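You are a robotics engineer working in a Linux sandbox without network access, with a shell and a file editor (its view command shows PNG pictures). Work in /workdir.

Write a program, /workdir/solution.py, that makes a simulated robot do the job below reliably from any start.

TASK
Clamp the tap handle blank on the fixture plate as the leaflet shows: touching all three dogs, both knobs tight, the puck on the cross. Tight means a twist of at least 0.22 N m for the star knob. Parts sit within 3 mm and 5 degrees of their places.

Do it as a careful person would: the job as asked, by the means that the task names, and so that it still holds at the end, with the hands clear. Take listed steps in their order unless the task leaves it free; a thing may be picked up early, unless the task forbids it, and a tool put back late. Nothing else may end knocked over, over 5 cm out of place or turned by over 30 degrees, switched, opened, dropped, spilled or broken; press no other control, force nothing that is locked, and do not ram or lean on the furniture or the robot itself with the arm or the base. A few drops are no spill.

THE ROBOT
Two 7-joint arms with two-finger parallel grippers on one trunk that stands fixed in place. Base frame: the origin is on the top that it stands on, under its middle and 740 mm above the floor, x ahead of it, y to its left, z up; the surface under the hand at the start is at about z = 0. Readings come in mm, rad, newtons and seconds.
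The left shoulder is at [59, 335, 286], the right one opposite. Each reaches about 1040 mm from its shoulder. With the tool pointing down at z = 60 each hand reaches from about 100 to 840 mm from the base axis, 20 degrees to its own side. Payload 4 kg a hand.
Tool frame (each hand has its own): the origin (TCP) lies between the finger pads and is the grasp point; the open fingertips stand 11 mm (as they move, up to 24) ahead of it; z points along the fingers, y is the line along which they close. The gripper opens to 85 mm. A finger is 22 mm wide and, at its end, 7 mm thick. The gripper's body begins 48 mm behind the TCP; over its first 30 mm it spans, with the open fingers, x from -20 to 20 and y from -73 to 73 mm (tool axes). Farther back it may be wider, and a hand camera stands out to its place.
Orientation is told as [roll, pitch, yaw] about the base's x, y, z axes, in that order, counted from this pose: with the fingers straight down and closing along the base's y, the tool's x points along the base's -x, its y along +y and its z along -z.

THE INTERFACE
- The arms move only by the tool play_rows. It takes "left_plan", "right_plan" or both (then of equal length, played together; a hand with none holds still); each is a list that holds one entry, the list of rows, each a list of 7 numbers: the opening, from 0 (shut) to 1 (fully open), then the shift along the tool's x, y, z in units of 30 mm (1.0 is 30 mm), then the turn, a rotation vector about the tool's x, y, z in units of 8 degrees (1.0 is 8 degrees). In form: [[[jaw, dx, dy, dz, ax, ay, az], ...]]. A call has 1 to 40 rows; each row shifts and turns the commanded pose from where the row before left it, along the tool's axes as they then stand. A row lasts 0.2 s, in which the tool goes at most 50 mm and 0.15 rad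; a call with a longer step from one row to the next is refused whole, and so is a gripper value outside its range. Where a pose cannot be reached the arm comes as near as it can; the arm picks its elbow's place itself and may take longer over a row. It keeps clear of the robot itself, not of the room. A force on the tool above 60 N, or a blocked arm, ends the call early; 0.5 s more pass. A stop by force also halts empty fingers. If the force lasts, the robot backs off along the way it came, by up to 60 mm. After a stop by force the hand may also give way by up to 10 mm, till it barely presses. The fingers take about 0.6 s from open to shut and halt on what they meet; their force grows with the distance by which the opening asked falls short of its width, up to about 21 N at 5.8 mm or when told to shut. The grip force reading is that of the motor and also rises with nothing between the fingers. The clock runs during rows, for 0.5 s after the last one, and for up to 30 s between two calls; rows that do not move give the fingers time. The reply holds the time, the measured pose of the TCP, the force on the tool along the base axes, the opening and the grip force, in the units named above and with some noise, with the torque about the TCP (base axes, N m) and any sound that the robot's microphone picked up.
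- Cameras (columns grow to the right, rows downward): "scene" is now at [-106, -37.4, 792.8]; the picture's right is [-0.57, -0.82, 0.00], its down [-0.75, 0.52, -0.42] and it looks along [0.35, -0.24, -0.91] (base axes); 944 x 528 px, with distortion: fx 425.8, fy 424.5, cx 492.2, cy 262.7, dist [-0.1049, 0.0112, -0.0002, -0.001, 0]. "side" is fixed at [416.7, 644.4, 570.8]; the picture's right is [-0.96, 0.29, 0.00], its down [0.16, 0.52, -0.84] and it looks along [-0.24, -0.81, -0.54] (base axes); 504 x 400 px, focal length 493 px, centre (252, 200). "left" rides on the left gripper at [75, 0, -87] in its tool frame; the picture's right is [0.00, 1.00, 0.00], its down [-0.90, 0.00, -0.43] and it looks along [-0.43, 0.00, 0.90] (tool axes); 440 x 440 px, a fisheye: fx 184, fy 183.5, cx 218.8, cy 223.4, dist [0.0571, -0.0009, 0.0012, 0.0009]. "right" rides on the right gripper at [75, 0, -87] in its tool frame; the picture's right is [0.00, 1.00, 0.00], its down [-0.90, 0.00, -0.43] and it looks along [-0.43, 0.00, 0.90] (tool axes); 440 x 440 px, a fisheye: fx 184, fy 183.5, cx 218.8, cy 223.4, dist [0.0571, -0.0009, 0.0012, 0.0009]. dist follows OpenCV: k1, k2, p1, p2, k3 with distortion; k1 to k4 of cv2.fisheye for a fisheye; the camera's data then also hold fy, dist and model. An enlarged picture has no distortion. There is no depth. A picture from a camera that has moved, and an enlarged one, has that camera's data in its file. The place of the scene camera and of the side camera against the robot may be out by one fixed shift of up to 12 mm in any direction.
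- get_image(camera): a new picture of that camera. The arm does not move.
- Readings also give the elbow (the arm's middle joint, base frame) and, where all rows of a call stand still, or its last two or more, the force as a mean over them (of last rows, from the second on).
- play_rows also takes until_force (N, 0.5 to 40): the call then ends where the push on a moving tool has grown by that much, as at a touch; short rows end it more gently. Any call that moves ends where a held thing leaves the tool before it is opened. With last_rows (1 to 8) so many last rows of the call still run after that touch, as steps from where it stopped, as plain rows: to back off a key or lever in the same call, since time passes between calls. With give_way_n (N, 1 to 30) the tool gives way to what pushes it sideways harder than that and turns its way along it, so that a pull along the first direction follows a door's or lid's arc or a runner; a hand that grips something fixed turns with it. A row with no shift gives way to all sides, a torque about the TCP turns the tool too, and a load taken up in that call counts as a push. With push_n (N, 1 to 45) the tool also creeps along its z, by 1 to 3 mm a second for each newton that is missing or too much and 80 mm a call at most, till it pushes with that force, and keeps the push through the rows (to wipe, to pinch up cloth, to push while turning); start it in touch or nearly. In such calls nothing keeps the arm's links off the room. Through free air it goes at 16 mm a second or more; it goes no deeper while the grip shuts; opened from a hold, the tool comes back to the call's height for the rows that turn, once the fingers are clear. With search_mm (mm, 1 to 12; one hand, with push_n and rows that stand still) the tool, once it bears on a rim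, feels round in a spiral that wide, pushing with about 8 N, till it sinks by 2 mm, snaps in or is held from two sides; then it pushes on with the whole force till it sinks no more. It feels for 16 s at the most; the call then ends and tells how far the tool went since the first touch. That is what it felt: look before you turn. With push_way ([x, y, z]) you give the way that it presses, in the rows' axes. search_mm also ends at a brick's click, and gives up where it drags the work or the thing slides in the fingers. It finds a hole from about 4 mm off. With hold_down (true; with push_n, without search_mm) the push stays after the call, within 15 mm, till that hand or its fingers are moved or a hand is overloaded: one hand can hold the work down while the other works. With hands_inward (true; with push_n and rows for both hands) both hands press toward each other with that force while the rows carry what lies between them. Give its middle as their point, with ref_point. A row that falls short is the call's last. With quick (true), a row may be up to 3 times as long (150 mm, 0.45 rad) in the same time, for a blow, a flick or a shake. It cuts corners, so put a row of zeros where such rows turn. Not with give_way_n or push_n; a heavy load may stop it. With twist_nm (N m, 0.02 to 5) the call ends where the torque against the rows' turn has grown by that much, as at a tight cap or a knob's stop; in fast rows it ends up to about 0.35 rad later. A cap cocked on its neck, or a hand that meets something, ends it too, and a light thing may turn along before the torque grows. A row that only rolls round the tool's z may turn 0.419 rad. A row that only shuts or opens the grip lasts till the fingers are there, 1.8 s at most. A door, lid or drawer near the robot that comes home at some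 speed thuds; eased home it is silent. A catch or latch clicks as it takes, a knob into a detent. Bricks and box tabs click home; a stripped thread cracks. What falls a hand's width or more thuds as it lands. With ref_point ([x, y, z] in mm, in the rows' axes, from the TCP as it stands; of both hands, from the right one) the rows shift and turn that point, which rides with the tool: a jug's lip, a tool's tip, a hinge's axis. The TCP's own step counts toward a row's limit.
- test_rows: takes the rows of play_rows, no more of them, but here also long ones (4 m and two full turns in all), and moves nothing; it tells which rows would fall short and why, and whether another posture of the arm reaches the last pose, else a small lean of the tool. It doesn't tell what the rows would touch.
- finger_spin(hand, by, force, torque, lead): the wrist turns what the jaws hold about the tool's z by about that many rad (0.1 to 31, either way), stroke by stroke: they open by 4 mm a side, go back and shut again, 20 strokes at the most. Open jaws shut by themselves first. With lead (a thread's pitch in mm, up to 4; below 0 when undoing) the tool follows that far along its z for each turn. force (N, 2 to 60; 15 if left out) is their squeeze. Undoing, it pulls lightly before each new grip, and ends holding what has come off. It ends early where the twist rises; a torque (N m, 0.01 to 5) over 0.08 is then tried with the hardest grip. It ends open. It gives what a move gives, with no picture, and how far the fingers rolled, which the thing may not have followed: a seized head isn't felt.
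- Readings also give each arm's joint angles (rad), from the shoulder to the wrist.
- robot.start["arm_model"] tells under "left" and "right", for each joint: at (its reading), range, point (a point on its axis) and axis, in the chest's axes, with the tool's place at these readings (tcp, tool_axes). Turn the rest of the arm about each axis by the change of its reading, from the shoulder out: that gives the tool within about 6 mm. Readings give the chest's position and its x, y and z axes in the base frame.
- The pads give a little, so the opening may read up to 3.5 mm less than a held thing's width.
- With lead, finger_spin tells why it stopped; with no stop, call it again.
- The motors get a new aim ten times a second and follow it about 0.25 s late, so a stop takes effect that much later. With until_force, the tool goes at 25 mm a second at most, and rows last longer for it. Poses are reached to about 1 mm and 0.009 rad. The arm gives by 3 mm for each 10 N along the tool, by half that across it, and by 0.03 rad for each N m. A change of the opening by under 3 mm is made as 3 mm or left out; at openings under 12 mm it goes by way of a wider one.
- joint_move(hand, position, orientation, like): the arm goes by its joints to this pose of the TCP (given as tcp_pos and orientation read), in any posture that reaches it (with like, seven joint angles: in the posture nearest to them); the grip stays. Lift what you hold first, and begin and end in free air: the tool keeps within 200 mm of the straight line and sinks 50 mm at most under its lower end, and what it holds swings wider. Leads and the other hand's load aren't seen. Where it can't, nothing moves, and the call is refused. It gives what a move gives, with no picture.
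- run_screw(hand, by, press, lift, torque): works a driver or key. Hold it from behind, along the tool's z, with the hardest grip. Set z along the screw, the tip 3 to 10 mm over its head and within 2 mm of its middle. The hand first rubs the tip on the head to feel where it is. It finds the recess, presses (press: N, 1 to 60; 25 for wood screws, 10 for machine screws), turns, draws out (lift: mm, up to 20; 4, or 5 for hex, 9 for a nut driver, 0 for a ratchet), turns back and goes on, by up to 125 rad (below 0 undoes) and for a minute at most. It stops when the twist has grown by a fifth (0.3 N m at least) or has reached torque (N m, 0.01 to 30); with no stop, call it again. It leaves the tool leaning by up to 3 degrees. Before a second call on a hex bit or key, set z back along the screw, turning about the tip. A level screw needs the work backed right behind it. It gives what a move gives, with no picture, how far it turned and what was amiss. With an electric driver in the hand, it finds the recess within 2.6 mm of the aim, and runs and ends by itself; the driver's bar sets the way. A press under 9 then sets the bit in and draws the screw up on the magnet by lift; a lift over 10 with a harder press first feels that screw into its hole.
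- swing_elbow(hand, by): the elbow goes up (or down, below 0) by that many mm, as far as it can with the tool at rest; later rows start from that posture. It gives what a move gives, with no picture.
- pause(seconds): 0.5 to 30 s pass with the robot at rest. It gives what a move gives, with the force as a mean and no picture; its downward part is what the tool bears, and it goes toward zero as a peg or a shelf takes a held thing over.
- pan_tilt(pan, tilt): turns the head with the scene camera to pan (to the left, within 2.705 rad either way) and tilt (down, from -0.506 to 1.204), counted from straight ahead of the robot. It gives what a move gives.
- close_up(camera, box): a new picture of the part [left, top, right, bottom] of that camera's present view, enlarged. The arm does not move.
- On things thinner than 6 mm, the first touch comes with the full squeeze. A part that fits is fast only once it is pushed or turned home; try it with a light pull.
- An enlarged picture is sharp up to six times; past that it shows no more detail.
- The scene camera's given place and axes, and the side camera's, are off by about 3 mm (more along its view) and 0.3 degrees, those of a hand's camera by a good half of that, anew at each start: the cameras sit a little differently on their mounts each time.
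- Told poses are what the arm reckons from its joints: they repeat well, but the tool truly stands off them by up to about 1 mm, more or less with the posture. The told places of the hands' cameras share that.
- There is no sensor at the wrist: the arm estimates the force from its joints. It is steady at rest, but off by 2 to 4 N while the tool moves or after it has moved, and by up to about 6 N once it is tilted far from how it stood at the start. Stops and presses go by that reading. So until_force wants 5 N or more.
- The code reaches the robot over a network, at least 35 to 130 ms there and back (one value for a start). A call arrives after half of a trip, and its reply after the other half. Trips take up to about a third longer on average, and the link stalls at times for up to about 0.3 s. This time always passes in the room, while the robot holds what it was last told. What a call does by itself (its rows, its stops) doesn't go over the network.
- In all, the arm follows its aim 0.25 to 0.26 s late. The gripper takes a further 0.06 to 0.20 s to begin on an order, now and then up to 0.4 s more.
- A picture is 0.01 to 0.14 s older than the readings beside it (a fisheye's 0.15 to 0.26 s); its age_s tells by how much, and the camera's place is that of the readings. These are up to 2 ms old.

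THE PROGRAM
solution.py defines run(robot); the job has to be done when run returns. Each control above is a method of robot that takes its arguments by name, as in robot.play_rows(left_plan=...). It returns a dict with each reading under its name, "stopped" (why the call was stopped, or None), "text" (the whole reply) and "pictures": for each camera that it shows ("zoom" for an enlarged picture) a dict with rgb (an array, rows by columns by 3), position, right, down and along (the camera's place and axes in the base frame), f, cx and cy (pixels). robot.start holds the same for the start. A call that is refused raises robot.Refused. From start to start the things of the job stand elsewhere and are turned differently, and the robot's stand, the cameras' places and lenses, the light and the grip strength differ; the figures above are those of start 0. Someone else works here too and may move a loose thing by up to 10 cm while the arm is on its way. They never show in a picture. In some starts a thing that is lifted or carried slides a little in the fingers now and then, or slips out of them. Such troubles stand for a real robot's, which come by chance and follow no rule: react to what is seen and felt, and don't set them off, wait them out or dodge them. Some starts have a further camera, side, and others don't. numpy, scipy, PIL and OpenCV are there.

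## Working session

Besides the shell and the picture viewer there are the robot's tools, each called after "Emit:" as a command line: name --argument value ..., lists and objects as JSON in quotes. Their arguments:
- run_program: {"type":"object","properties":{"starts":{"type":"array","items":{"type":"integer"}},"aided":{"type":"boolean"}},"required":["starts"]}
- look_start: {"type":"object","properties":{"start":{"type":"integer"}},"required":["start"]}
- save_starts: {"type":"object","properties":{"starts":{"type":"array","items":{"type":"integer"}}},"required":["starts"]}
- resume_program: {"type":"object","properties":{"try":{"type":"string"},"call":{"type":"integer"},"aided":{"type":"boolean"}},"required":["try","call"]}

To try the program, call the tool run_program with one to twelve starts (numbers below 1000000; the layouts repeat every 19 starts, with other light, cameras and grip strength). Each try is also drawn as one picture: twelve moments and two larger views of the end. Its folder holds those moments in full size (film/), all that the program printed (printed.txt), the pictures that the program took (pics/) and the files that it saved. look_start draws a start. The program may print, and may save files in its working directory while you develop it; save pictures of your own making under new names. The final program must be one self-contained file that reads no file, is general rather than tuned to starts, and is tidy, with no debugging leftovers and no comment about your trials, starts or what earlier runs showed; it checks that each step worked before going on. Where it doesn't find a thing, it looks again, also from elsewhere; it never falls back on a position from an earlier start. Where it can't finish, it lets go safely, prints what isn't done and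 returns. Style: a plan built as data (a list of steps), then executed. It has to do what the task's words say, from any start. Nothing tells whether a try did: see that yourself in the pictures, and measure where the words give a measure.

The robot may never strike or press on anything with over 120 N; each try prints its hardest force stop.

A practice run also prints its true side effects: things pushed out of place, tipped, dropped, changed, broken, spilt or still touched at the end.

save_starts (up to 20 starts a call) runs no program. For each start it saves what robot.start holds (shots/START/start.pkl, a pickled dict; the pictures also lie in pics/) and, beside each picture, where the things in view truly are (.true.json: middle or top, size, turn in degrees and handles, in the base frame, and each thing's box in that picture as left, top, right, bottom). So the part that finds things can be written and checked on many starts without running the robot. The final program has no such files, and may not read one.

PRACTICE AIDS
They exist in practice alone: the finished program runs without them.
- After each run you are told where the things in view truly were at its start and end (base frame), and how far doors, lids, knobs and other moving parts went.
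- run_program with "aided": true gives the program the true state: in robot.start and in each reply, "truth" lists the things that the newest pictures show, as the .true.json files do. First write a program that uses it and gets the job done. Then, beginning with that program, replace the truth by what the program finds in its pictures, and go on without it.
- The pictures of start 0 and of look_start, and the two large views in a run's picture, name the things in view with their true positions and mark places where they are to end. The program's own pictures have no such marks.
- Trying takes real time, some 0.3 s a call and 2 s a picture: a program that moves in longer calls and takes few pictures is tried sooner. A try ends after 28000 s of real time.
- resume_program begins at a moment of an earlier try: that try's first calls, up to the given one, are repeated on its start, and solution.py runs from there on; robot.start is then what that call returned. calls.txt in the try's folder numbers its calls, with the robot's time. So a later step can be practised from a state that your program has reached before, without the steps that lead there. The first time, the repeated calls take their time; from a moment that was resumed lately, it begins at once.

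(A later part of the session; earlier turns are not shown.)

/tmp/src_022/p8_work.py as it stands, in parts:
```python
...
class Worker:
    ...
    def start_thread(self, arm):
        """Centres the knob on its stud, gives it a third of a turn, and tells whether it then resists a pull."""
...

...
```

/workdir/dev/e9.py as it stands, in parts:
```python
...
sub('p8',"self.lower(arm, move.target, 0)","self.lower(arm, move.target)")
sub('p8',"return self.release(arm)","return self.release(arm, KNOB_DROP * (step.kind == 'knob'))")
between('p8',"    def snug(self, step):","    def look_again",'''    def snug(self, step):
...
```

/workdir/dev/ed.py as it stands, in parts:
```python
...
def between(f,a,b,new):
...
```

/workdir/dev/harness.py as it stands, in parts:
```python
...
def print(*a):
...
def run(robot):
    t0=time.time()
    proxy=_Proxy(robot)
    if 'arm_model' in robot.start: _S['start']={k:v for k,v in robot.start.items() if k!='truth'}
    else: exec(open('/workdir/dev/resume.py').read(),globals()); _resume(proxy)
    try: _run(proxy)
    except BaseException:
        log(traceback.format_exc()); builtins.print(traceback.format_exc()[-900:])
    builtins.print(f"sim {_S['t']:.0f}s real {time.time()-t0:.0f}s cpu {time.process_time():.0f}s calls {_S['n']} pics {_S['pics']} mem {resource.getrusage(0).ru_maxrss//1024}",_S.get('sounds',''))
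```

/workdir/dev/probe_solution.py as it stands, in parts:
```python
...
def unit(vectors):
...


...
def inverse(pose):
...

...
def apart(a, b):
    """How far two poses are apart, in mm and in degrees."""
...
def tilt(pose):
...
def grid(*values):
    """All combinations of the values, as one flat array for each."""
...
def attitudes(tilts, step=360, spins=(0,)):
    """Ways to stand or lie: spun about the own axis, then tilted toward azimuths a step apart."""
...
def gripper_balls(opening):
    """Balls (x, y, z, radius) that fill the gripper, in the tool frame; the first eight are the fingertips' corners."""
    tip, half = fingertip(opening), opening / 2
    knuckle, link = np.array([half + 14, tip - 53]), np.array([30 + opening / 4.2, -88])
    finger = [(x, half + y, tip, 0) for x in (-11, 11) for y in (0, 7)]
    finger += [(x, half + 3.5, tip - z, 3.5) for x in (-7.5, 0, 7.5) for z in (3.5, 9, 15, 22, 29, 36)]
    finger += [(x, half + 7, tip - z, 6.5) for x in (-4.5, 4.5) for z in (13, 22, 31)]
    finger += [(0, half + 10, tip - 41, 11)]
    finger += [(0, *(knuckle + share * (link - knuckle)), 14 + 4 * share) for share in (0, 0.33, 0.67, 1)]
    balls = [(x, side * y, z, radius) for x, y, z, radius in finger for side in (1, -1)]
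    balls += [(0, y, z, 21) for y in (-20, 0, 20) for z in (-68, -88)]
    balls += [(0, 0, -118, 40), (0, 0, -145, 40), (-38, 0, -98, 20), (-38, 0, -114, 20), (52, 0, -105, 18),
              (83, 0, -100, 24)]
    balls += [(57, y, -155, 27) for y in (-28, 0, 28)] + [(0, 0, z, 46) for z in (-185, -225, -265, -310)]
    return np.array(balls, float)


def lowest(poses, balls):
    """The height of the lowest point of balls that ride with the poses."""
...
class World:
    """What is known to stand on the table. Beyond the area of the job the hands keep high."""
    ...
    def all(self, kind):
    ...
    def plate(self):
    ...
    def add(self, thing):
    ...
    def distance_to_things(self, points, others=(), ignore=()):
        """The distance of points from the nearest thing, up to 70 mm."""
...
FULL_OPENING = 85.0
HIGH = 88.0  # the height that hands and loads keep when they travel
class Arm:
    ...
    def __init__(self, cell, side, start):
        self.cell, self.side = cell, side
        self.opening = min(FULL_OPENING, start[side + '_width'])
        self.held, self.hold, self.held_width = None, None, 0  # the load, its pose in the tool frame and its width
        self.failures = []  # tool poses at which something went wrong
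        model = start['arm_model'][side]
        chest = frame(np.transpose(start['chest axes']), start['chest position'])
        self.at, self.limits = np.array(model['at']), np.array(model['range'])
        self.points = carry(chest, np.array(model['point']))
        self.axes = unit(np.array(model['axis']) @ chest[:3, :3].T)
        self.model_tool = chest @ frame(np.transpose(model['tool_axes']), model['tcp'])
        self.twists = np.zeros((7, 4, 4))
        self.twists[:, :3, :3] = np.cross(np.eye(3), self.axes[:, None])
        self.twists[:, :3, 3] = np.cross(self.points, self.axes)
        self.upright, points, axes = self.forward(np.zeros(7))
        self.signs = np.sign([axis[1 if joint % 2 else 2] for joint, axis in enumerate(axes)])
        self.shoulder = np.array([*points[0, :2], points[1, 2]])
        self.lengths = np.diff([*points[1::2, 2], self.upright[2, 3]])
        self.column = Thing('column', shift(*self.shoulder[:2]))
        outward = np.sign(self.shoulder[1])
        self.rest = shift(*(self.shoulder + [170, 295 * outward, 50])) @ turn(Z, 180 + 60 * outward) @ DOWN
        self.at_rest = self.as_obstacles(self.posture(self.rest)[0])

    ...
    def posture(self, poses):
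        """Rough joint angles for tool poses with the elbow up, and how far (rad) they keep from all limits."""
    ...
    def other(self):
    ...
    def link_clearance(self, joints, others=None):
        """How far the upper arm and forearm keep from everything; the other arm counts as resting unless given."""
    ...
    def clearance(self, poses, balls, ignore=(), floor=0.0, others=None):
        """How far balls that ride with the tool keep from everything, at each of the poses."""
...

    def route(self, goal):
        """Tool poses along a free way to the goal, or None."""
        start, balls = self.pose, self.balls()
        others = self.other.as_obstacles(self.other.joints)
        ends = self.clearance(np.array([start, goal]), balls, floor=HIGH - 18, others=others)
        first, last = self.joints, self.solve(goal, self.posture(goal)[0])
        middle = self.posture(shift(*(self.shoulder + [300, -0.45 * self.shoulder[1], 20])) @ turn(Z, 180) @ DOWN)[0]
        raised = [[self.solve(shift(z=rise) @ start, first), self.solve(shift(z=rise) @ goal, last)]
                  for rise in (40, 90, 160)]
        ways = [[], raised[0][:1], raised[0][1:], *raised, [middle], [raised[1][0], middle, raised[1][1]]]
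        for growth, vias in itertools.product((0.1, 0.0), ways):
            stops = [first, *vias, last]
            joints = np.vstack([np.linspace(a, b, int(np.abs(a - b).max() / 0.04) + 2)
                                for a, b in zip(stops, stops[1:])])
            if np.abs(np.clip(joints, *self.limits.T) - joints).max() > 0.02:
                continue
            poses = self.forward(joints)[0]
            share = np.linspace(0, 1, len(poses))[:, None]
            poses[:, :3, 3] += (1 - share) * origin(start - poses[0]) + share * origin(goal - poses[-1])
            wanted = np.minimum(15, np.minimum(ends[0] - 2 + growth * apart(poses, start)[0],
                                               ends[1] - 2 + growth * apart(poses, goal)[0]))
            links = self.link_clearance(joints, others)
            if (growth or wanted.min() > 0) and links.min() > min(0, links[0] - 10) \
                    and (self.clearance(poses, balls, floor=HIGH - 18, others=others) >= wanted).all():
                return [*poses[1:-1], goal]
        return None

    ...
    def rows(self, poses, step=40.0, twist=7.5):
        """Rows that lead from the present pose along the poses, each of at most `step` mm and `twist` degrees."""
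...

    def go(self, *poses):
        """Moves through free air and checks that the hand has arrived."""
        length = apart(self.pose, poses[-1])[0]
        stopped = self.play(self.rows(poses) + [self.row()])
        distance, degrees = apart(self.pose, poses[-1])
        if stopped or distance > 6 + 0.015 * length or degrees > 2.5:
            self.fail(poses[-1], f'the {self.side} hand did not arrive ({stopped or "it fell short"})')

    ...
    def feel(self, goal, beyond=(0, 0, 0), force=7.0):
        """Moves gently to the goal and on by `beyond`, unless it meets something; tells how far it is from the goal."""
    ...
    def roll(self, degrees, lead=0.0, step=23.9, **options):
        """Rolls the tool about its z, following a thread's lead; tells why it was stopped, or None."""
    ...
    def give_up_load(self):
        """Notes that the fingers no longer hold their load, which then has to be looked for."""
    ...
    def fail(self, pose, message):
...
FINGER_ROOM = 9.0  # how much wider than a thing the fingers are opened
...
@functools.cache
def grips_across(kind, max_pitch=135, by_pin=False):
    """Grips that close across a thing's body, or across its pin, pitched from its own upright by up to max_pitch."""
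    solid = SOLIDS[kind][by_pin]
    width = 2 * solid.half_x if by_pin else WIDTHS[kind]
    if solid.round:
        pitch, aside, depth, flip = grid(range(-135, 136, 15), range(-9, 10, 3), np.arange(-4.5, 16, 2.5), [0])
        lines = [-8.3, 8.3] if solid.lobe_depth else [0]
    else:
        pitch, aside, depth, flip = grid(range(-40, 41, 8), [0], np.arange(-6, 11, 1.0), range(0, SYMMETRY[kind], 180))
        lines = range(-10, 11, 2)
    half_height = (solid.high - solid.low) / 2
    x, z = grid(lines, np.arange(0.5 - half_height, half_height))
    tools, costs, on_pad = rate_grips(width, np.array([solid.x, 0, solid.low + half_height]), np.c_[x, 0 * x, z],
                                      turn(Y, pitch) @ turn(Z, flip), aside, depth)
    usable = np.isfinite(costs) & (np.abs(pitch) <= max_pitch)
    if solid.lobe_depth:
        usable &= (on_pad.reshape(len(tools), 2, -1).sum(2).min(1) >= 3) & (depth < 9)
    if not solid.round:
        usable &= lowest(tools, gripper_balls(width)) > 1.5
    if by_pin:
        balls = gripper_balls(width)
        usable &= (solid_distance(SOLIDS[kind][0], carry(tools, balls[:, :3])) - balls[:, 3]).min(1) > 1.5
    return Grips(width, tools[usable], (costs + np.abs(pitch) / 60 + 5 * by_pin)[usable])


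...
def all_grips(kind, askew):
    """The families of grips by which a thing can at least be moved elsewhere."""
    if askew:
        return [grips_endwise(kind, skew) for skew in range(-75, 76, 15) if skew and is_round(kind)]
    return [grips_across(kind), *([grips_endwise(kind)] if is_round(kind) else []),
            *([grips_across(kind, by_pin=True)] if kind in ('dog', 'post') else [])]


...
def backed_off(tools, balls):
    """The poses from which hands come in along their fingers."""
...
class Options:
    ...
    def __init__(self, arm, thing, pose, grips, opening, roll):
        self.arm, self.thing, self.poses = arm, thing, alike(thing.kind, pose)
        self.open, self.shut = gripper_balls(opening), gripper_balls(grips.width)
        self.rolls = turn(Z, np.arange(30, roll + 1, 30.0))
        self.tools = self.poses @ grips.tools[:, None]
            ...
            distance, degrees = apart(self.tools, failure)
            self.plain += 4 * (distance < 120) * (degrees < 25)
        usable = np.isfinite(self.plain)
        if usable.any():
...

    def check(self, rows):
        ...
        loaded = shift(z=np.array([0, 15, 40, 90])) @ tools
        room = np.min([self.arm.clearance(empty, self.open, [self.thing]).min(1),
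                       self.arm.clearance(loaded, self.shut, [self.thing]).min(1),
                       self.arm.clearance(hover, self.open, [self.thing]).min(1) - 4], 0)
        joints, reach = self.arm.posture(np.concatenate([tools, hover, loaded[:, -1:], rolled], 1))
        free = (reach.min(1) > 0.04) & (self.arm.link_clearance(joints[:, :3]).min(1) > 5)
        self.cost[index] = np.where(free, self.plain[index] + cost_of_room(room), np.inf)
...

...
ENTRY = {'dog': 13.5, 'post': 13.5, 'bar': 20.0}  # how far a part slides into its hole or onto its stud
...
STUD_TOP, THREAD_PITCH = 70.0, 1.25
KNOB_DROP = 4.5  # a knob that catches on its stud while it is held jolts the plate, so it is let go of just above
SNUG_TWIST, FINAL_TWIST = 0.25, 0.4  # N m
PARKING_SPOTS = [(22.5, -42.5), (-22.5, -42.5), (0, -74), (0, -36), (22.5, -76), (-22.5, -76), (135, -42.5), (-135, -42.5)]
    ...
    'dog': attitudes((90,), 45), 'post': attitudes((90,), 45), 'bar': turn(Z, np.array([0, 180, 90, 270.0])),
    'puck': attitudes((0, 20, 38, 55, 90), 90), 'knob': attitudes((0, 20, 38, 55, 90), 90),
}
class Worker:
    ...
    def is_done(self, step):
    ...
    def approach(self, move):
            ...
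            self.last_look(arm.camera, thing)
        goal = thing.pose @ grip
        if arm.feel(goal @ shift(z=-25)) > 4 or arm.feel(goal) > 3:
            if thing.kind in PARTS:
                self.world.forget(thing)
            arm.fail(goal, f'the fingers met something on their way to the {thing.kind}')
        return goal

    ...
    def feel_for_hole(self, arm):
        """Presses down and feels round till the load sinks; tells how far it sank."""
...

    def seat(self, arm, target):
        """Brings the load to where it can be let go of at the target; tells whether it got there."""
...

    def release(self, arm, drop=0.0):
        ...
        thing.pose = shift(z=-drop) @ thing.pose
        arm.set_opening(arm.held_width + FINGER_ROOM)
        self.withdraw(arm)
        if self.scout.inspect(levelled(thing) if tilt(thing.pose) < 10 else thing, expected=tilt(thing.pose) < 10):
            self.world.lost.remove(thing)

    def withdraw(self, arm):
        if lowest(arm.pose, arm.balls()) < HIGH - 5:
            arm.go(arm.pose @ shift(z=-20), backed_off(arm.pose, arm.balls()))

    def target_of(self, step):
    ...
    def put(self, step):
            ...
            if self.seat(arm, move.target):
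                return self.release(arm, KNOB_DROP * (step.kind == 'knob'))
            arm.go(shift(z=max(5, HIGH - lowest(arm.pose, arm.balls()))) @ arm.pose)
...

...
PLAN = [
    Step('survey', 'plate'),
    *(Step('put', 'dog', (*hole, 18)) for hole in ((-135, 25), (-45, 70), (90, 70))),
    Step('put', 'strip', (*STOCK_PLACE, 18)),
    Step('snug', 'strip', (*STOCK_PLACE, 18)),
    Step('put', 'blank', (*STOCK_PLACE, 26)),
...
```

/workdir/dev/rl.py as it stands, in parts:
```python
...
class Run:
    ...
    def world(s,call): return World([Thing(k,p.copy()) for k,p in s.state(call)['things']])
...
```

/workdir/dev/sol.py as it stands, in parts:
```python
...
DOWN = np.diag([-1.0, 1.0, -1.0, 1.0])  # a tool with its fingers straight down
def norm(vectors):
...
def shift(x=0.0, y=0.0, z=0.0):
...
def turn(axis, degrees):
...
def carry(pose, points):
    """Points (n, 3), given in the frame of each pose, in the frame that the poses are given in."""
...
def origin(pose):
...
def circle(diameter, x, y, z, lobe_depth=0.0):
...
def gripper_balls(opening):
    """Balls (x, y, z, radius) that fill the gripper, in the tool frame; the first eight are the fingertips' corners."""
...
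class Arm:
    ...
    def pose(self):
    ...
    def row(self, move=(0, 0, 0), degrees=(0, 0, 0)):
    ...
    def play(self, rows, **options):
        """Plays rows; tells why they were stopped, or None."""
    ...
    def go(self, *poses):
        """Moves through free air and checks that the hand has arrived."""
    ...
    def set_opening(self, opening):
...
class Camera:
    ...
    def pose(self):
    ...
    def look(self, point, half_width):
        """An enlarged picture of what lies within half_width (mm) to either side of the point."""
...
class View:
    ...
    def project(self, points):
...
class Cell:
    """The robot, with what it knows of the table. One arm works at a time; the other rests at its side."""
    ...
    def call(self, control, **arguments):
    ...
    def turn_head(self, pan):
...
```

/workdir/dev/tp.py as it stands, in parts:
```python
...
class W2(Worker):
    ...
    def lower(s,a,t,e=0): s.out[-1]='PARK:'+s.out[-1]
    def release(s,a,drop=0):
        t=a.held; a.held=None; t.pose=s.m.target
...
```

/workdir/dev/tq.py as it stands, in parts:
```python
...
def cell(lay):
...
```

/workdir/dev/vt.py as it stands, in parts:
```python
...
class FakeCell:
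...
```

View /tmp/a.png

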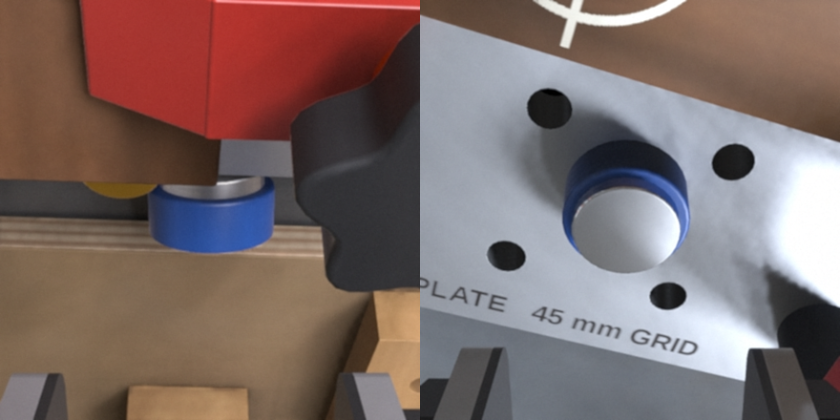

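```bash
cd /workdir; sh dev/build.sh; cat dev/build.sh dev/deploy.sh; cat src/p4*.py; cp dev/sol.py solution.py; cat >> solution.py <<'E'

def run(robot):
    c=Cell(robot); L,R=c.arms
    R.go(shift(430,-120,330)@turn(Z,180)@DOWN)
    L.go(shift(430,230,330)@turn(Z,180)@DOWN)
    c.turn_head(0.0)
    tool=shift(400,60,420)@turn(Y,-75.)@turn(Z,0.)@DOWN
    R.cell.call('joint_move',hand='right',position=[300,-450,330],orientation=[0,0,0])
    import pickle; out=[]
    for ori in ([0,-1.3,0],[1.57,0,1.57]):
      try: c.call('joint_move',hand='left',position=[330,30,430],orientation=ori)
      except Exception as e: print(e); continue
      for op in (85,64,39,20,0):
        L.set_opening(op); L.play([L.row()]*3)
        v=c.scene.look(origin(L.pose@shift(z=-60)),120)
        b=gripper_balls(L.width); P=carry(L.pose,b[:,:3]); u=v.project(P); r=norm(v.project(P+b[:,3:]*v.pose[:3,0])-u)
        im=cv2.resize(v.rgb[...,::-1].copy(),None,fx=1,fy=1); raw=im.copy()
        for p,q in zip(u,r): cv2.circle(im,(int(p[0]),int(p[1])),max(1,int(q)),(0,255,0),1,cv2.LINE_AA)
        cv2.imwrite(f'g_{ori[0]:.0f}_{op}.png',np.vstack([raw,im])); print(op,L.width,im.shape,origin(L.pose))
        out.append((op,L.width,L.pose,v.rgb,v.pose,v.project(carry(L.pose,np.c_[np.zeros(4),[-100,100,100,-100],[-160,-160,40,40]]))))
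    pickle.dump(out,open('g.pkl','wb'))
E
```

```text
#!/bin/bash
cd /workdir; cat src/p[0-9]_*.py > dev/sol.py
#!/bin/bash
cd /workdir; dev/build.sh; cat dev/sol.py dev/harness.py > solution.py; python -c "import ast;ast.parse(open('solution.py').read())"; python -m pyflakes dev/sol.py 2>/dev/null
# ---------------------------------------------------------------- cameras

def picture_pose(picture):
    return frame(np.column_stack([picture['right'], picture['down'], picture['along']]), picture['position'])


class Camera:
    """The scene camera or a hand's camera, with the correction found for its mount."""

    def __init__(self, cell, name, picture, arm=None):
        self.cell, self.name, self.lens, self.arm = cell, name, picture, arm
        self.mount = inverse(arm.pose) @ picture_pose(picture) if arm else picture_pose(picture)
        self.correction = np.eye(4)
        self.stiffness = 0.3 / np.repeat([2.0, 0.003] if arm else [8.0, 0.005], 3) ** 2  # against shifts and turns
        logs = np.log(picture['rgb'].reshape(-1, 3) + 8.0)
        self.cast = np.median(logs - logs[:, 1:2], 0)  # the tint of the light

    @property
    def pose(self):
        return self.arm.pose @ self.mount if self.arm else self.mount

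    def pixels(self, points):
        """Where points, given in the camera's frame, lie in its plain picture."""
        sideways = np.maximum(norm(points[:, :2]), 1e-9)
        off_axis = np.arctan2(sideways, points[:, 2])
        if self.lens.get('model') != 'fisheye':
            off_axis = np.tan(np.minimum(off_axis, 1.0))
        k1, k2 = self.lens.get('dist', (0, 0))[:2]
        radius = self.lens['f'] * off_axis * (1 + k1 * off_axis ** 2 + k2 * off_axis ** 4)
        return [self.lens['cx'], self.lens['cy']] + points[:, :2] * (radius / sideways)[:, None]

    def look(self, point, half_width):
        """An enlarged picture of what lies within half_width (mm) to either side of the point."""
        size = np.array(self.lens['rgb'].shape[1::-1])
        local = carry(inverse(self.pose), np.array([point], float))[0]
        half = half_width * norm(local) / local[2] * np.array([1, size[1] / size[0], 0])
        corners = self.pixels(local + half * [[-1, -1, 0], [1, -1, 0], [-1, 1, 0], [1, 1, 0]])
        low = np.clip([corners[::2, 0].max(), corners[:2, 1].max()], 0, size - 20)
        high = np.clip([corners[1::2, 0].min(), corners[2:, 1].min()], low + 20, size)
        reply = self.cell.robot.close_up(camera=self.name, box=[int(round(edge)) for edge in (*low, *high)])
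        view = View(self, reply['pictures']['zoom'])
        if self.arm:
            view.cover(carry_balls(self.arm.pose, gripper_balls(self.arm.width)))
        return view
```

Emit:
run_program --starts '[2]'

```text
start 2: the program crashed; ended at 8 s after 2 calls; force stops 0; side effects: none; picture: runs/034_start2/film.png
truly, at the start (base frame, mm): fixture plate middle [220.0, -100.0, 35.0], turned -90.0 degrees; brass stop dog middle [284.0, 282.0, 30.0], turned 72.0 degrees; brass stop dog middle [279.0, 244.0, 30.0], turned 173.0 degrees; brass stop dog middle [269.0, 103.0, 30.0], turned -154.0 degrees; fiberboard spoil strip middle [315.0, -543.0, 26.0], turned -2.0 degrees; walnut tap handle blank middle [317.0, -456.0, 34.0], turned -2.0 degrees; touch-off puck middle [322.0, 105.0, 20.0], turned -11.0 degrees; heel post middle [90.0, 264.0, 11.0], turned -93.0 degrees; clamp bar middle [259.0, -376.0, 28.0], turned -92.0 degrees; heel post middle [271.0, 145.0, 35.0], turned -169.0 degrees; clamp bar middle [379.0, -380.0, 28.0], turned -92.0 degrees; star knob middle [364.0, 263.0, 24.0], turned -146.0 degrees; star knob middle [218.0, 136.0, 24.0], turned 83.0 degrees; fixture leaflet middle [497.0, -72.0, 133.0], turned -86.0 degrees; green t-shirt middle [498.0, 678.0, 48.0], its own corners (two of the hem, then the upper outer ends) [[592.0, 686.0, 7.0], [487.0, 658.0, 6.0], [579.0, 807.0, 16.0], [567.0, 618.0, 5.0]], the middle of its top edge [388.0, 710.0, 9.0], 12% lying open; shirt tub middle [490.0, 700.0, 43.0], turned -90.0 degrees
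truly, at the end (base frame, mm): fixture plate middle [220.0, -100.0, 35.0], turned -90.0 degrees; brass stop dog middle [284.0, 282.0, 30.0], turned 72.0 degrees; brass stop dog middle [279.0, 244.0, 30.0], turned 173.0 degrees; brass stop dog middle [269.0, 103.0, 30.0], turned -154.0 degrees; fiberboard spoil strip middle [315.0, -543.0, 26.0], turned -2.0 degrees; walnut tap handle blank middle [317.0, -456.0, 34.0], turned -2.0 degrees; touch-off puck middle [322.0, 105.0, 20.0], turned -11.0 degrees; heel post middle [90.0, 264.0, 11.0], turned -93.0 degrees; clamp bar middle [259.0, -376.0, 28.0], turned -92.0 degrees; heel post middle [271.0, 145.0, 35.0], turned -169.0 degrees; clamp bar middle [379.0, -380.0, 28.0], turned -92.0 degrees; star knob middle [364.0, 263.0, 24.0], turned -146.0 degrees; star knob middle [218.0, 136.0, 24.0], turned 83.0 degrees; fixture leaflet middle [497.0, -72.0, 133.0], turned -86.0 degrees; pin board middle [250.0, 200.0, 14.0], turned -93.0 degrees; green t-shirt middle [498.0, 678.0, 48.0], its own corners (two of the hem, then the upper outer ends) [[592.0, 686.0, 7.0], [487.0, 658.0, 6.0], [579.0, 807.0, 16.0], [567.0, 618.0, 5.0]], the middle of its top edge [388.0, 710.0, 9.0], 12% lying open
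Traceback (most recent call last):
  File "solution.py", line 1941, in run
    L.go(shift(430,230,330)@turn(Z,180)@DOWN)
    ~~~~^^^^^^^^^^^^^^^^^^^^^^^^^^^^^^^^^^^^^
  File "solution.py", line 526, in go
    self.fail(poses[-1], f'the {self.side} hand did not arrive ({stopped or "it fell short"})')
    ~~~~~~~~~^^^^^^^^^^^^^^^^^^^^^^^^^^^^^^^^^^^^^^^^^^^^^^^^^^^^^^^^^^^^^^^^^^^^^^^^^^^^^^^^^^
  File "solution.py", line 573, in fail
    raise Trouble(message)
<run_path>.Trouble: the left hand did not arrive (it fell short)
```

```bash
cd /workdir; sed -i '/^    R.go(shift(430,-120,330)/d; /^    L.go(shift(430,230,330)/d' solution.py; tail -18 solution.py | head -6
```

```text
def run(robot):
    c=Cell(robot); L,R=c.arms
    c.turn_head(0.0)
    tool=shift(400,60,420)@turn(Y,-75.)@turn(Z,0.)@DOWN
    R.cell.call('joint_move',hand='right',position=[300,-450,330],orientation=[0,0,0])
    import pickle; out=[]
```

Emit:
run_program --starts '[2]' --aided true

```text
start 2: the program ran to its end; ended at 27 s after 20 calls; force stops 0; side effects: none; picture: runs/035_start2/film.png
truly, at the start (base frame, mm): fixture plate middle [220.0, -100.0, 35.0], turned -90.0 degrees; brass stop dog middle [284.0, 282.0, 30.0], turned 72.0 degrees; brass stop dog middle [279.0, 244.0, 30.0], turned 173.0 degrees; brass stop dog middle [269.0, 103.0, 30.0], turned -154.0 degrees; fiberboard spoil strip middle [315.0, -543.0, 26.0], turned -2.0 degrees; walnut tap handle blank middle [317.0, -456.0, 34.0], turned -2.0 degrees; touch-off puck middle [322.0, 105.0, 20.0], turned -11.0 degrees; heel post middle [90.0, 264.0, 11.0], turned -93.0 degrees; clamp bar middle [259.0, -376.0, 28.0], turned -92.0 degrees; heel post middle [271.0, 145.0, 35.0], turned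 -169.0 degrees; clamp bar middle [379.0, -380.0, 28.0], turned -92.0 degrees; star knob middle [364.0, 263.0, 24.0], turned -146.0 degrees; star knob middle [218.0, 136.0, 24.0], turned 83.0 degrees; fixture leaflet middle [497.0, -72.0, 133.0], turned -86.0 degrees; green t-shirt middle [498.0, 678.0, 48.0], its own corners (two of the hem, then the upper outer ends) [[592.0, 686.0, 7.0], [487.0, 658.0, 6.0], [579.0, 807.0, 16.0], [567.0, 618.0, 5.0]], the middle of its top edge [388.0, 710.0, 9.0], 12% lying open; shirt tub middle [490.0, 700.0, 43.0], turned -90.0 degrees
truly, at the end (base frame, mm): fixture plate middle [220.0, -100.0, 35.0], turned -90.0 degrees; brass stop dog middle [284.0, 282.0, 30.0], turned 72.0 degrees; brass stop dog middle [279.0, 244.0, 30.0], turned 173.0 degrees; brass stop dog middle [269.0, 103.0, 30.0], turned -154.0 degrees; fiberboard spoil strip middle [315.0, -543.0, 26.0], turned -2.0 degrees; walnut tap handle blank middle [317.0, -456.0, 34.0], turned -2.0 degrees; touch-off puck middle [322.0, 105.0, 20.0], turned -11.0 degrees; heel post middle [90.0, 264.0, 11.0], turned -93.0 degrees; clamp bar middle [259.0, -376.0, 28.0], turned -92.0 degrees; heel post middle [271.0, 145.0, 35.0], turned -169.0 degrees; clamp bar middle [379.0, -380.0, 28.0], turned -92.0 degrees; star knob middle [364.0, 263.0, 24.0], turned -146.0 degrees; star knob middle [218.0, 136.0, 24.0], turned 83.0 degrees; stock board middle [317.0, -458.0, 11.0], turned -92.0 degrees; fixture leaflet middle [497.0, -72.0, 133.0], turned -86.0 degrees; blue towel middle [122.0, -697.0, 24.0], its own corners [[117.0, -642.0, 1.0], [-6.0, -675.0, 15.0], [116.0, -745.0, 48.0], [248.0, -610.0, 1.0]], 22% lying open
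85 85.1 (523, 944, 3) [330.1  30.1 430.6]
64 64.4 (523, 944, 3) [330.1  30.1 430.5]
39 39.2 (523, 944, 3) [330.1  30.1 430.5]
20 20.4 (523, 944, 3) [330.1  30.1 430.4]
0 0.0 (523, 944, 3) [330.1  30.1 430.4]
it found no way there; nothing moved
```

```bash
cd /workdir/runs/035_start2; python -c "
import cv2,numpy as np
ims=[cv2.imread(f'g_0_{o}.png')[523:] for o in (85,64,39,20)]
cv2.imwrite('/tmp/a.png',cv2.resize(np.vstack([np.hstack(ims[:2]),np.hstack(ims[2:])]),None,fx=.75,fy=.75,interpolation=cv2.INTER_AREA))"
```

```text
(no output)
```

View /tmp/a.png

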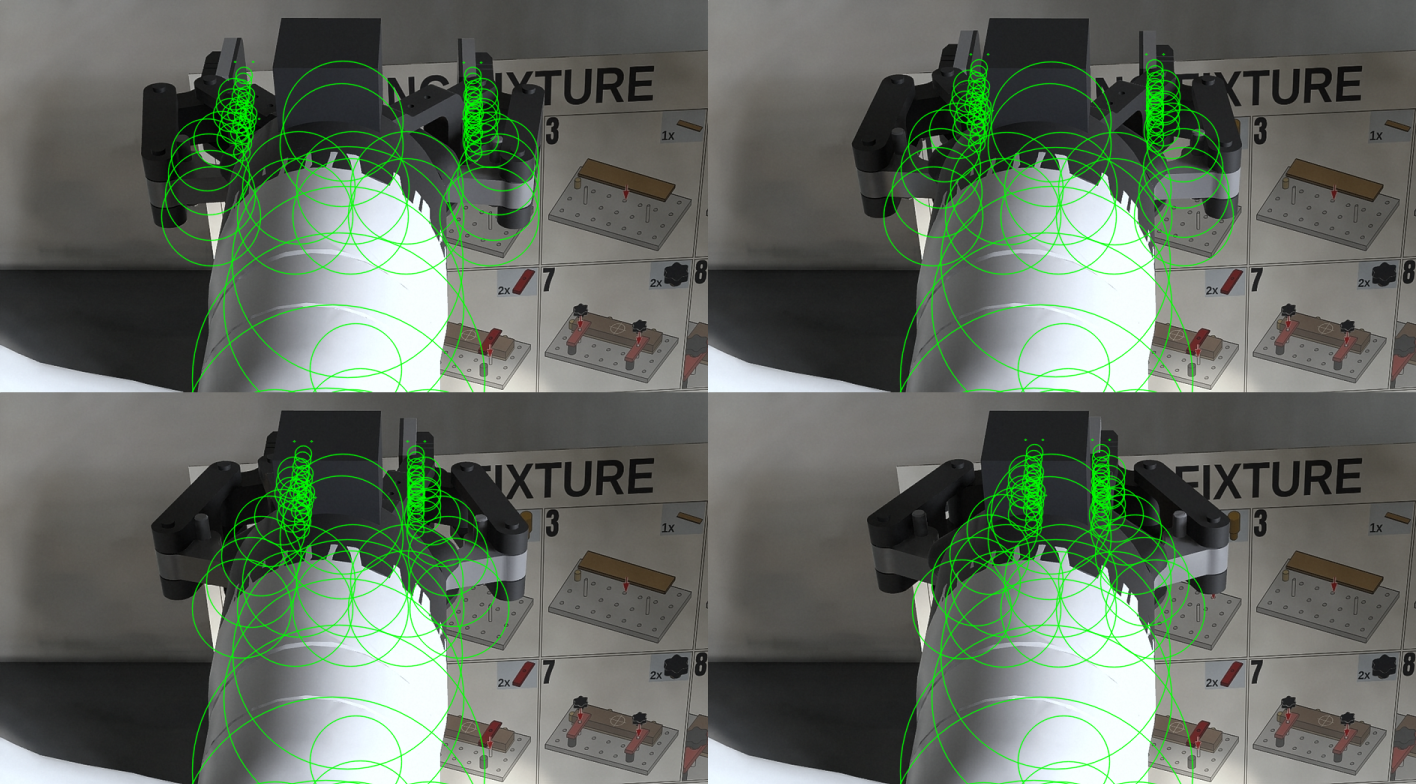

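```bash
cd /workdir; cp -r src /tmp/src_028; cat > /tmp/e.py <<'E'
import sys; sys.path.insert(0,'/workdir/dev'); from ed import *
sub('p2',"knuckle, link = np.array([half + 14, tip - 53]), np.array([30 + opening / 4.2, -88])",
 "knuckle, crank = np.array([half + 21.5, tip - 55]), np.array([52.5 + opening / 14, -66 - opening / 4.5])")
sub('p2',"    finger += [(0, *(knuckle + share * (link - knuckle)), 14 + 4 * share) for share in (0, 0.33, 0.67, 1)]\n",
 "    finger += [(x, half + 8, tip - 51, 9.5) for x in (-8, 8)]\n"
 "    finger += [(x, *point, 10) for x in (-9.5, 9.5) for point in np.linspace(knuckle, crank, 4)]\n")
sub('p3',"        self.failures = []  # tool poses at which something went wrong\n",
 "        self.failures, self.out_of_reach = [], []  # tool poses at which something went wrong, or that it can't take\n")
sub('p3','''    def route(self, goal):
''','''    def body_clearance(self, poses, others=None):
        """How far the hand keeps from the robot, which guards itself against it as if it were fully open."""
        balls, body = gripper_balls(FULL_OPENING), World(self.cell.trunk + (others or self.other.at_rest))
        return (body.distance_to_things(carry(poses, balls[:, :3])) - balls[:, 3]).min(-1)

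    def route(self, goal):
''')
sub('p3','''            links = self.link_clearance(joints, others)
            if (growth or wanted.min() > 0) and links.min() > min(0, links[0] - 10) \\
''','''            links, body = self.link_clearance(joints, others), self.body_clearance(poses, others)
            if (growth or wanted.min() > 0) and links.min() > min(0, links[0] - 10) and body.min() > min(4, body[0] - 2) \\
''')
sub('p3','''    def go(self, *poses):
''','''    def can_follow(self, *poses):
        return 'fall short' not in self.cell.robot.test_rows(**{self.side + '_plan': [self.rows(poses)]})['text']

    def go(self, *poses):
''')
sub('p6',"grid(range(-135, 136, 15), range(-9, 10, 3)","grid(range(-165, 181, 15), range(-9, 10, 3)")
sub('p6',"max_pitch=135","max_pitch=180")
sub('p6',"if kind in ('dog', 'post') else [])]","if kind in ('dog', 'post', 'knob') else [])]")
sub('p6','''            self.plain += 4 * (distance < 120) * (degrees < 25)
''','''            self.plain += (distance < 120) * (4 * (degrees < 25) + 3 * (degrees < 8))
        for pose in arm.out_of_reach:
            distance, degrees = apart(self.tools, pose)
            self.plain[(distance < 20) & (degrees < 8)] = np.inf
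''')
sub('p6','''        room = np.min([self.arm.clearance(empty, self.open, [self.thing]).min(1),
                       self.arm.clearance(loaded, self.shut, [self.thing]).min(1),
                       self.arm.clearance(hover, self.open, [self.thing]).min(1) - 4], 0)
        joints, reach = self.arm.posture(np.concatenate([tools, hover, loaded[:, -1:], rolled], 1))
''','''        stations = np.concatenate([tools, hover, loaded[:, -1:], rolled], 1)
        room = np.min([self.arm.clearance(empty, self.open, [self.thing]).min(1),
                       self.arm.clearance(loaded, self.shut, [self.thing]).min(1),
                       self.arm.clearance(hover, self.open, [self.thing]).min(1) - 4,
                       self.arm.body_clearance(stations).min(1) - 4], 0)
        joints, reach = self.arm.posture(stations)
''')
sub('p8',"KNOB_DROP = 4.5  # a knob that catches on its stud while it is held jolts the plate, so it is let go of just above\n","")
sub('p8','''        goal = thing.pose @ grip
        if arm.feel(goal @ shift(z=-25))''','''        goal = thing.pose @ grip
        if not arm.can_follow(goal, shift(z=HIGH) @ goal):
            arm.out_of_reach.append(goal)
            arm.fail(goal, f'the {arm.side} hand cannot get at the {thing.kind} this way')
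        if arm.feel(goal @ shift(z=-25))''')
between('p8',"    def seat(self, arm, target):","        arm.set_opening(arm.held_width + FINGER_ROOM)\n        self.withdraw(arm)\n        if self.scout",'''    def start_thread(self, arm):
        """Turns a knob on by a good quarter and pulls at it; tells whether its stud holds it."""
        arm.roll(100, THREAD_PITCH)
        turned = arm.pose
        arm.play(arm.rows([shift(z=6) @ turned], step=2) + [arm.row()], until_force=9)
        if origin(arm.pose - turned)[2] < 2.5:
            return True
        arm.feel(turned, force=6)
        arm.roll(-100, THREAD_PITCH)
        return False

    def seat(self, arm, target):
        """Brings the load to where it can be let go of at the target; tells whether it got there."""
        entry = ENTRY.get(arm.held.kind, 0)
        left = self.lower(arm, target, entry)
        if arm.held.kind == 'knob':
            return left < 8 and (self.start_thread(arm) or self.feel_for_hole(arm) < 6 and self.start_thread(arm))
        if entry and 3 < left < entry + 5:
            left -= self.feel_for_hole(arm)
        return left < max(4, entry - 6)

    def release(self, arm):
        """Lets go of the load, draws the hand back and looks at where the thing has come to lie."""
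        thing = arm.give_up_load()
''')
sub('p8',"return self.release(arm, KNOB_DROP * (step.kind == 'knob'))","return self.release(arm)")
sub('p8','''        if lowest(arm.pose, arm.balls()) < HIGH - 5:
            arm.go(arm.pose @ shift(z=-20), backed_off(arm.pose, arm.balls()))
''','''        """Draws a hand back along its fingers, and away from the robot's body if that bars the way."""
        if lowest(arm.pose, arm.balls()) < HIGH - 5:
            path = np.array([arm.pose @ shift(z=-20), backed_off(arm.pose, arm.balls())])
            if arm.body_clearance(path).min() < 15 and not arm.can_follow(*path):
                away = min((origin(arm.pose - part.pose) * [1, 1, 0] for part in self.cell.trunk), key=norm)
                path = shift(*np.outer(unit(away), [6, 30])) @ path
            arm.go(*path)
''')
E
python /tmp/e.py; sed -i 's/def release(s,a,drop=0)/def release(s,a)/' dev/tp.py; sh dev/build.sh; cd dev; (python tp.py 0 > o0.txt & python tp.py 1 > o1.txt; wait); cat o0.txt o1.txt | cut -c1-420
```

```text
0 dogR4(15>15) dogR3(15>15) dogL4(15>15) stripR5(8>8) SN[r1/0 r3/15 r3/15 r3/15] blankR3(16>16) SN[r1/0 r3/15 r3/15 r3/15] postR2(0>0) postR12(45>45) barR14(0>0) PARK:barR8(16>16) barR4(8>8) knobR1(0>0) knobR2(0>0) SN[r2/0 r3/15 r3/15 r3/15] SQr1/0 SQr1/0 tightr240 tightr240 puckR3(15>15) 5.7
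2 dogL4(15>15) dogL2(15>15) dogL2(0>0) stripR4(8>8) SN[r0/0 r2/15 r3/15 r2/15] blankR2(8>8) SN[r0/0 r2/15 r3/15 r2/15] postR2(15>15) PARK:postL18(45>0)E postL12(45>45) barR5(8>8) barR5(16>16) knobR1(0>0) knobL3(0>0) SN[l1/0 r2/15 r3/15 r2/15] SQr1/0 SQl1/0 tightl240 tightl240 puckL2(0>0) 7.4
4 dogL3(0>0) dogL2(0>0) dogL1(0>0) stripR4(8>8) SN[r0/0 r2/15 r2/15 r2/15] blankR2(16>16) SN[r0/0 r2/15 r2/15 r2/15] postR3(15>15) postR8(35>30) barR5(16>16) barR4(8>8) knobR2(0>0) knobL3(0>0) SN[l0/0 l3/15 l1/0 l0/0] SQl1/0 SQl0/0 tightl240 tightl240 puckR5(0>0) 4.2
6 dogL4(15>15) dogL3(15>15) dogL1(0>0) stripR5(8>8) SN[r0/0 r3/15 r2/15 r2/15] blankR3(16>16) SN[r0/0 r3/15 r2/15 r2/15] postR2(15>15) postL4(15>15) barR5(16>16) barR7(16>16) knobR1(0>0) knobL2(0>0) SN[l1/0 l4/15 l1/0 l0/0] SQl1/0 SQl2/0 tightl240 tightl240 puckL3(0>0) 4.8
8 dogL3(15>15) dogR4(15>15) PARK:dogR3(1>15) dogL15(30>60) stripR6(8>8) SN[r1/0 r2/15 r4/15 r3/15] blankR3(16>16) SN[r1/0 r2/15 r4/15 r3/15] postR5(13>30) PARK:postR4(5>15) postL13(30>60) barL1(0>0) barL1(0>0) knobL3(0>0) knobL1(0>0) SN[l0/0 l2/15 l0/0 l0/0] SQl1/0 SQl5/30 tightl240 tightl240 puckL5(11>30) 11.0
10 dogL4(15>15) dogL3(15>15) dogL3(15>15) stripR5(8>8) SN[r1/0 r2/15 r2/15 r2/15] blankR2(16>16) SN[r1/0 r2/15 r2/15 r2/15] postR1(0>0) PARK:postR4(15>15)E postL14(45>45) barR14(8>8) PARK:barR8(16>16) barR3(8>8) knobR1(0>0) knobR1(0>0) SN[r1/0 r2/15 r2/15 r2/15] SQr1/0 SQr1/0 tightr240 tightr240 puckR2(0>0) 9.6
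12 dogR3(0>0) dogR2(0>0) dogR3(15>15) stripR3(8>8) SN[r0/0 r2/0 r2/15 r2/0] blankR4(8>8) SN[r0/0 r2/0 r2/15 r2/0] postR2(0>0) PARK:postR4(0>15) postL15(30>60) barL1(0>0) barR4(0>0) knobL3(0>0) knobL2(0>0) SN[l0/0 l2/15 l0/0 l0/0] SQl1/0 SQl2/15 tightl240 tightl240 puckL5(17>30) 9.1
14 dogR3(0>0) dogR7(5>45) PARK:dogR8(15>0)E dogL16(30>60) stripR5(8>8) SN[r1/0 r2/0 r2/15 r2/15] blankR3(16>16) SN[r1/0 r2/0 r2/15 r2/15] PARK:postL4(0>0) postR14(30>60) PARK:postR3(0>15) postL14(30>60) barL2(0>0) barL2(0>0) knobL2(0>0) knobL2(0>0) SN[l0/0 l2/15 l1/0 l0/0] SQl1/0 SQl0/0 tightl240 tightl240 puckL5(24>15) 13.8
16 dogR4(15>15) dogR2(15>15) dogR3(15>15) stripR5(8>8) SN[r1/0 r5/30 r3/15 r3/15] blankR4(16>16) SN[r1/0 r5/30 r3/15 r3/15] postR3(15>15) postL3(15>15) barR4(8>8) barR7(24>24) knobR2(0>0) knobL2(6>0) SN[l1/0 l3/15 r3/15 r4/15] SQr3/0 SQl3/15 tightl240 tightl120 puckR5(11>30) 4.2
18 dogR3(0>0) dogR2(0>0) PARK:dogL7(15>15) dogL13(45>45) stripR4(8>8) SN[r0/0 r2/15 r2/15 r2/0] blankR2(8>8) SN[r0/0 r2/15 r2/15 r2/0] postR3(0>0) postR4(15>15) barR5(16>16) barR3(8>8) knobR1(0>0) knobR2(0>0) SN[r0/0 r2/15 r2/15 r2/0] SQr1/0 SQr4/15 tightr240 tightr240 PARK:puckL11(31>38) puckL2(0>0) 12.0
1 dogL5(15>15) dogL2(15>15) dogR4(15>15) stripR4(8>8) SN[r0/0 r2/15 r3/15 r2/15] blankR3(16>16) SN[r0/0 r2/15 r3/15 r2/15] PARK:postR10(29>21) postL14(45>45) postR16(29>60) barR3(8>8) barR6(16>16) knobR1(0>0) knobL3(0>0) SN[l1/0 r2/15 r3/15 r2/15] SQr1/0 SQl1/0 tightl240 tightl240 puckL3(19>15) 12.0
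3 dogL3(0>0) dogL3(15>15) PARK:dogR5(0>15) dogL18(30>60) stripR4(8>8) SN[r0/0 r2/15 r2/15 r2/15] blankR2(16>16) SN[r0/0 r2/15 r2/15 r2/15] postR3(15>15) postL3(0>0) barR5(16>16) barR4(8>8) knobR12(0>0) PARK:knobL8(26>30) knobL1(0>0) SN[l1/0 l3/15 l1/0 l0/0] SQl1/0 SQl0/0 tightl240 tightl240 puckL3(19>15) 5.8
5 dogL3(0>0) dogR4(0>0) PARK:dogR4(3>15) dogL13(45>45) stripR4(8>8) SN[r0/0 r2/15 r2/15 r2/15] blankR3(16>16) SN[r0/0 r2/15 r2/15 r2/15] postR3(15>15) PARK:postL6(18>0) postL14(45>45) barR3(8>8) barR5(16>16) knobR1(0>0) knobL3(0>0) SN[l0/0 l3/15 l1/0 l0/0] SQl1/0 SQl0/0 tightl240 tightl240 puckL2(0>0) 11.9
7 dogL5(15>15) dogL2(0>0) dogL2(0>0) stripR5(8>8) SN[r1/0 r4/30 r3/15 r3/15] blankR4(16>16) SN[r1/0 r4/30 r3/15 r3/15] postR15(47>45) PARK:postL9(32>0) postL18(45>45) barR4(16>16) barR8(24>24) knobR2(0>0) knobL3(0>0) SN[l1/0 l3/15 r3/15 r4/15] SQr3/0 SQl3/15 tightl240 tightl120 puckL6(15>15) 11.7
9 dogL4(15>15) dogL4(15>15) dogL2(15>15) stripR4(8>8) SN[r1/0 r2/15 r1/0 r1/0] blankR2(8>8) SN[r1/0 r2/15 r1/0 r1/0] postR3(15>15) postR2(15>15) barR4(8>8) barR2(8>8) knobL4(0>0) knobL2(0>0) SN[l2/0 l3/15 l0/0 l0/0] SQl1/0 SQl0/0 tightl240 tightl240 puckL9(21>45) 4.6
11 dogL3(0>0) dogL5(15>15) dogR7(19>30) stripR4(8>8) SN[r0/0 r2/15 r2/15 r2/15] blankR3(16>16) SN[r0/0 r2/15 r2/15 r2/15] postR3(15>15) PARK:postL6(8>0) postL15(45>45) barR5(16>16) barR4(8>8) knobR11(0>0) PARK:knobR6(26>30) knobL2(0>0) SN[l0/0 l3/15 l1/0 l0/0] SQl1/0 SQl0/0 tightl240 tightl240 puckL2(0>0) 9.8
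13 dogL5(15>15) dogL3(15>15) dogL2(0>0) stripR5(8>8) SN[r1/0 r3/15 r2/15 r2/15] blankR3(16>16) SN[r1/0 r3/15 r2/15 r2/15] postR4(15>15) postR6(12>30) barR4(8>8) barR4(16>16) knobR1(0>0) knobL2(0>0) SN[l0/0 l3/15 r2/15 r3/15] SQr2/15 SQr4/30 tightr240 tightl240 puckR3(0>0) 4.6
15 dogL4(15>15) dogL2(15>15) dogL2(0>0) stripR5(8>8) SN[r1/0 r5/30 r3/15 r3/15] blankR4(16>16) SN[r1/0 r5/30 r3/15 r3/15] postR3(15>15) PARK:postL7(15>15) postL19(45>45) barR4(8>8) barR7(24>24) knobR3(0>0) knobL3(0>0) SN[l1/0 l3/15 r3/15 r4/15] SQr3/0 SQl3/15 tightl240 tightl120 puckL3(0>0) 8.2
17 dogL4(15>15) dogL2(15>15) dogL9(41>30) stripR4(8>8) SN[r0/0 r2/15 r3/15 r2/15] blankR3(16>16) SN[r0/0 r2/15 r3/15 r2/15] postR2(15>15) PARK:postR4(0>15) postL17(30>60) barR3(8>8) barR6(16>16) knobR1(0>0) knobL4(0>0) SN[l2/15 r3/15 r3/15 r2/15] SQr1/0 SQl1/0 tightl240 tightl240 puckR5(15>15) 8.1
```

```bash
cd /workdir/dev; cat > t16.py <<'E'
from tp import *
import rl
for st in (98,100):
    r=rl.Run('028',st); call=[k for k in r.states if any(kk=='knob' and tilt(p)>150 for kk,p in r.states[k]['things'])][0]
    c=FakeCell(r.start)
    for t in r.world(call).things: c.world.add(t)
    print([(origin(inverse(c.world.plate.pose)@t.pose).round(),round(tilt(t.pose))) for t in c.world.all('knob')])
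    plan=[s for s in PLAN if s.action=='put' and s.kind!='puck']; w=W2(c,plan); w.out=[]; t0=time.time()
    for i in range(6):
        u=[s for s in plan if not w.is_done(s)]
        if not u: break
        try: getattr(w,u[0].action)(u[0])
        except Trouble as e: w.out.append('TROUBLE '+str(e)); break
        w.out.append(f'T{tilt(w.m.target):.0f}')
    print(st,*w.out,round(time.time()-t0,1),flush=True)
E
python t16.py; grep -n "def identify" -A48 ../src/p5_vision.py; grep -n "RESTS" -A8 ../src/p5_vision.py | head -30
```

```text
[(array([-357.,  146.,    7.]), 48), (array([-53., -43.,  41.]), 180)]
98 PARK:knobL8(26>30) T0 knobL11(0>0) T0 TROUBLE there is no way to take the knob 1.4
[(array([-378.,  103.,   13.]), 0), (array([-129.,  -39.,   40.]), 178)]
100 knobL13(0>0) T0 PARK:knobL18(43>45)E T90 PARK:knobL8(15>37) T38 knobL1(0>0) T0 2.9
382:def identify(guess, views, world):
383-    """The pose that close views from several sides bear out best for a thing near the guess, with its support."""
384-    kind, place = guess.kind, guess.centre
385-    if is_round(kind):
386-        rests, reach, cell, off = CLOSE_RESTS[kind], 20, 1.2, 2
387-    else:
388-        yaws, pitches, rolls = grid(heading(guess.pose) + np.add.outer(range(0, SYMMETRY[kind], 180), range(-6, 7, 2)).ravel(),
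389-                                    (0, -6, 6, -13, 13), (0, -20, 20))
390-        rests, reach, cell, off = turn(Z, yaws) @ turn(Y, pitches) @ turn(X, rolls), 25, 2.0, 3
391-    heights = np.arange(max(4, place[2] - 22), place[2] + 23, 2.0)
392-    things = [Thing(kind, pose) for _, pose in search(kind, views, rests, place[:2] - reach, place[:2] + reach, heights, cell, 1)[:7]]
393-    if kind == 'bar':
394-        things.append(copy.copy(things[0]))
395-        things[-1].turn_by(np.pi * things[0].pose[:3, 2])
396-    rated = []
397-    for thing in things:
398-        rated.append((support(fit(thing, views, ANY_WAY, world, off), views, world)[0], thing))
399-        if tilt(thing.pose) < (8 if is_round(kind) else 15):
400-            level = fit(levelled(thing), views, LEVEL, world, off)
401-            rated.append((support(level, views, world)[0] * 1.12, level))
402-    return best_of(rated)
403-
404-
334:CLOSE_RESTS = {
335-    'puck': attitudes((0, 35, 60, 90, 120, 150, 180), 20),
336-    'dog': attitudes((0, 25, 48, 70, 90, 105, 180), 15),
337-    'knob': np.vstack([attitudes((0, 180), spins=range(0, 60, 10)), attitudes((30, 52), 20, (0, 20, 40)),
338-                       attitudes((90, 135), 20, (30,))]),
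339-    'post': attitudes((0, 25, 48, 70, 90, 102, 180), 15),
340-}
341-CONFIRMED = 0.42  # the support from which a thing counts as found
342-MISTAKABLE = {'strip': 0.62}  # what is easily seen in the edges of other things needs more
--
386:        rests, reach, cell, off = CLOSE_RESTS[kind], 20, 1.2, 2
387-    else:
388-        yaws, pitches, rolls = grid(heading(guess.pose) + np.add.outer(range(0, SYMMETRY[kind], 180), range(-6, 7, 2)).ravel(),
389-                                    (0, -6, 6, -13, 13), (0, -20, 20))
390-        rests, reach, cell, off = turn(Z, yaws) @ turn(Y, pitches) @ turn(X, rolls), 25, 2.0, 3
391-    heights = np.arange(max(4, place[2] - 22), place[2] + 23, 2.0)
392-    things = [Thing(kind, pose) for _, pose in search(kind, views, rests, place[:2] - reach, place[:2] + reach, heights, cell, 1)[:7]]
393-    if kind == 'bar':
394-        things.append(copy.copy(things[0]))
```

```bash
cd /workdir; cat > /tmp/e.py <<'E'
import sys; sys.path.insert(0,'/workdir/dev'); from ed import *
sub('p8',"'puck': attitudes((0, 20, 38, 55, 90), 90), 'knob': attitudes((0, 20, 38, 55, 90), 90),","'puck': attitudes((0, 20, 38, 55, 90, 180), 90), 'knob': attitudes((0, 20, 38, 55, 90, 180), 90),")
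E
python /tmp/e.py; sh dev/build.sh; cd dev; sed -i 's/range(6)/range(8)/' t16.py; python t16.py
```

```text
[(array([-357.,  146.,    7.]), 48), (array([-53., -43.,  41.]), 180)]
98 PARK:knobL8(26>30) T0 knobL11(0>0) T0 PARK:knobL7(0>0) T180 PARK:knobL20(60>30)E T90 PARK:knobL8(15>37) T38 knobL1(0>0) T0 3.2
[(array([-378.,  103.,   13.]), 0), (array([-129.,  -39.,   40.]), 178)]
100 knobL13(0>0) T0 PARK:knobL18(43>45)E T90 PARK:knobL8(15>37) T38 knobL1(0>0) T0 2.5
```

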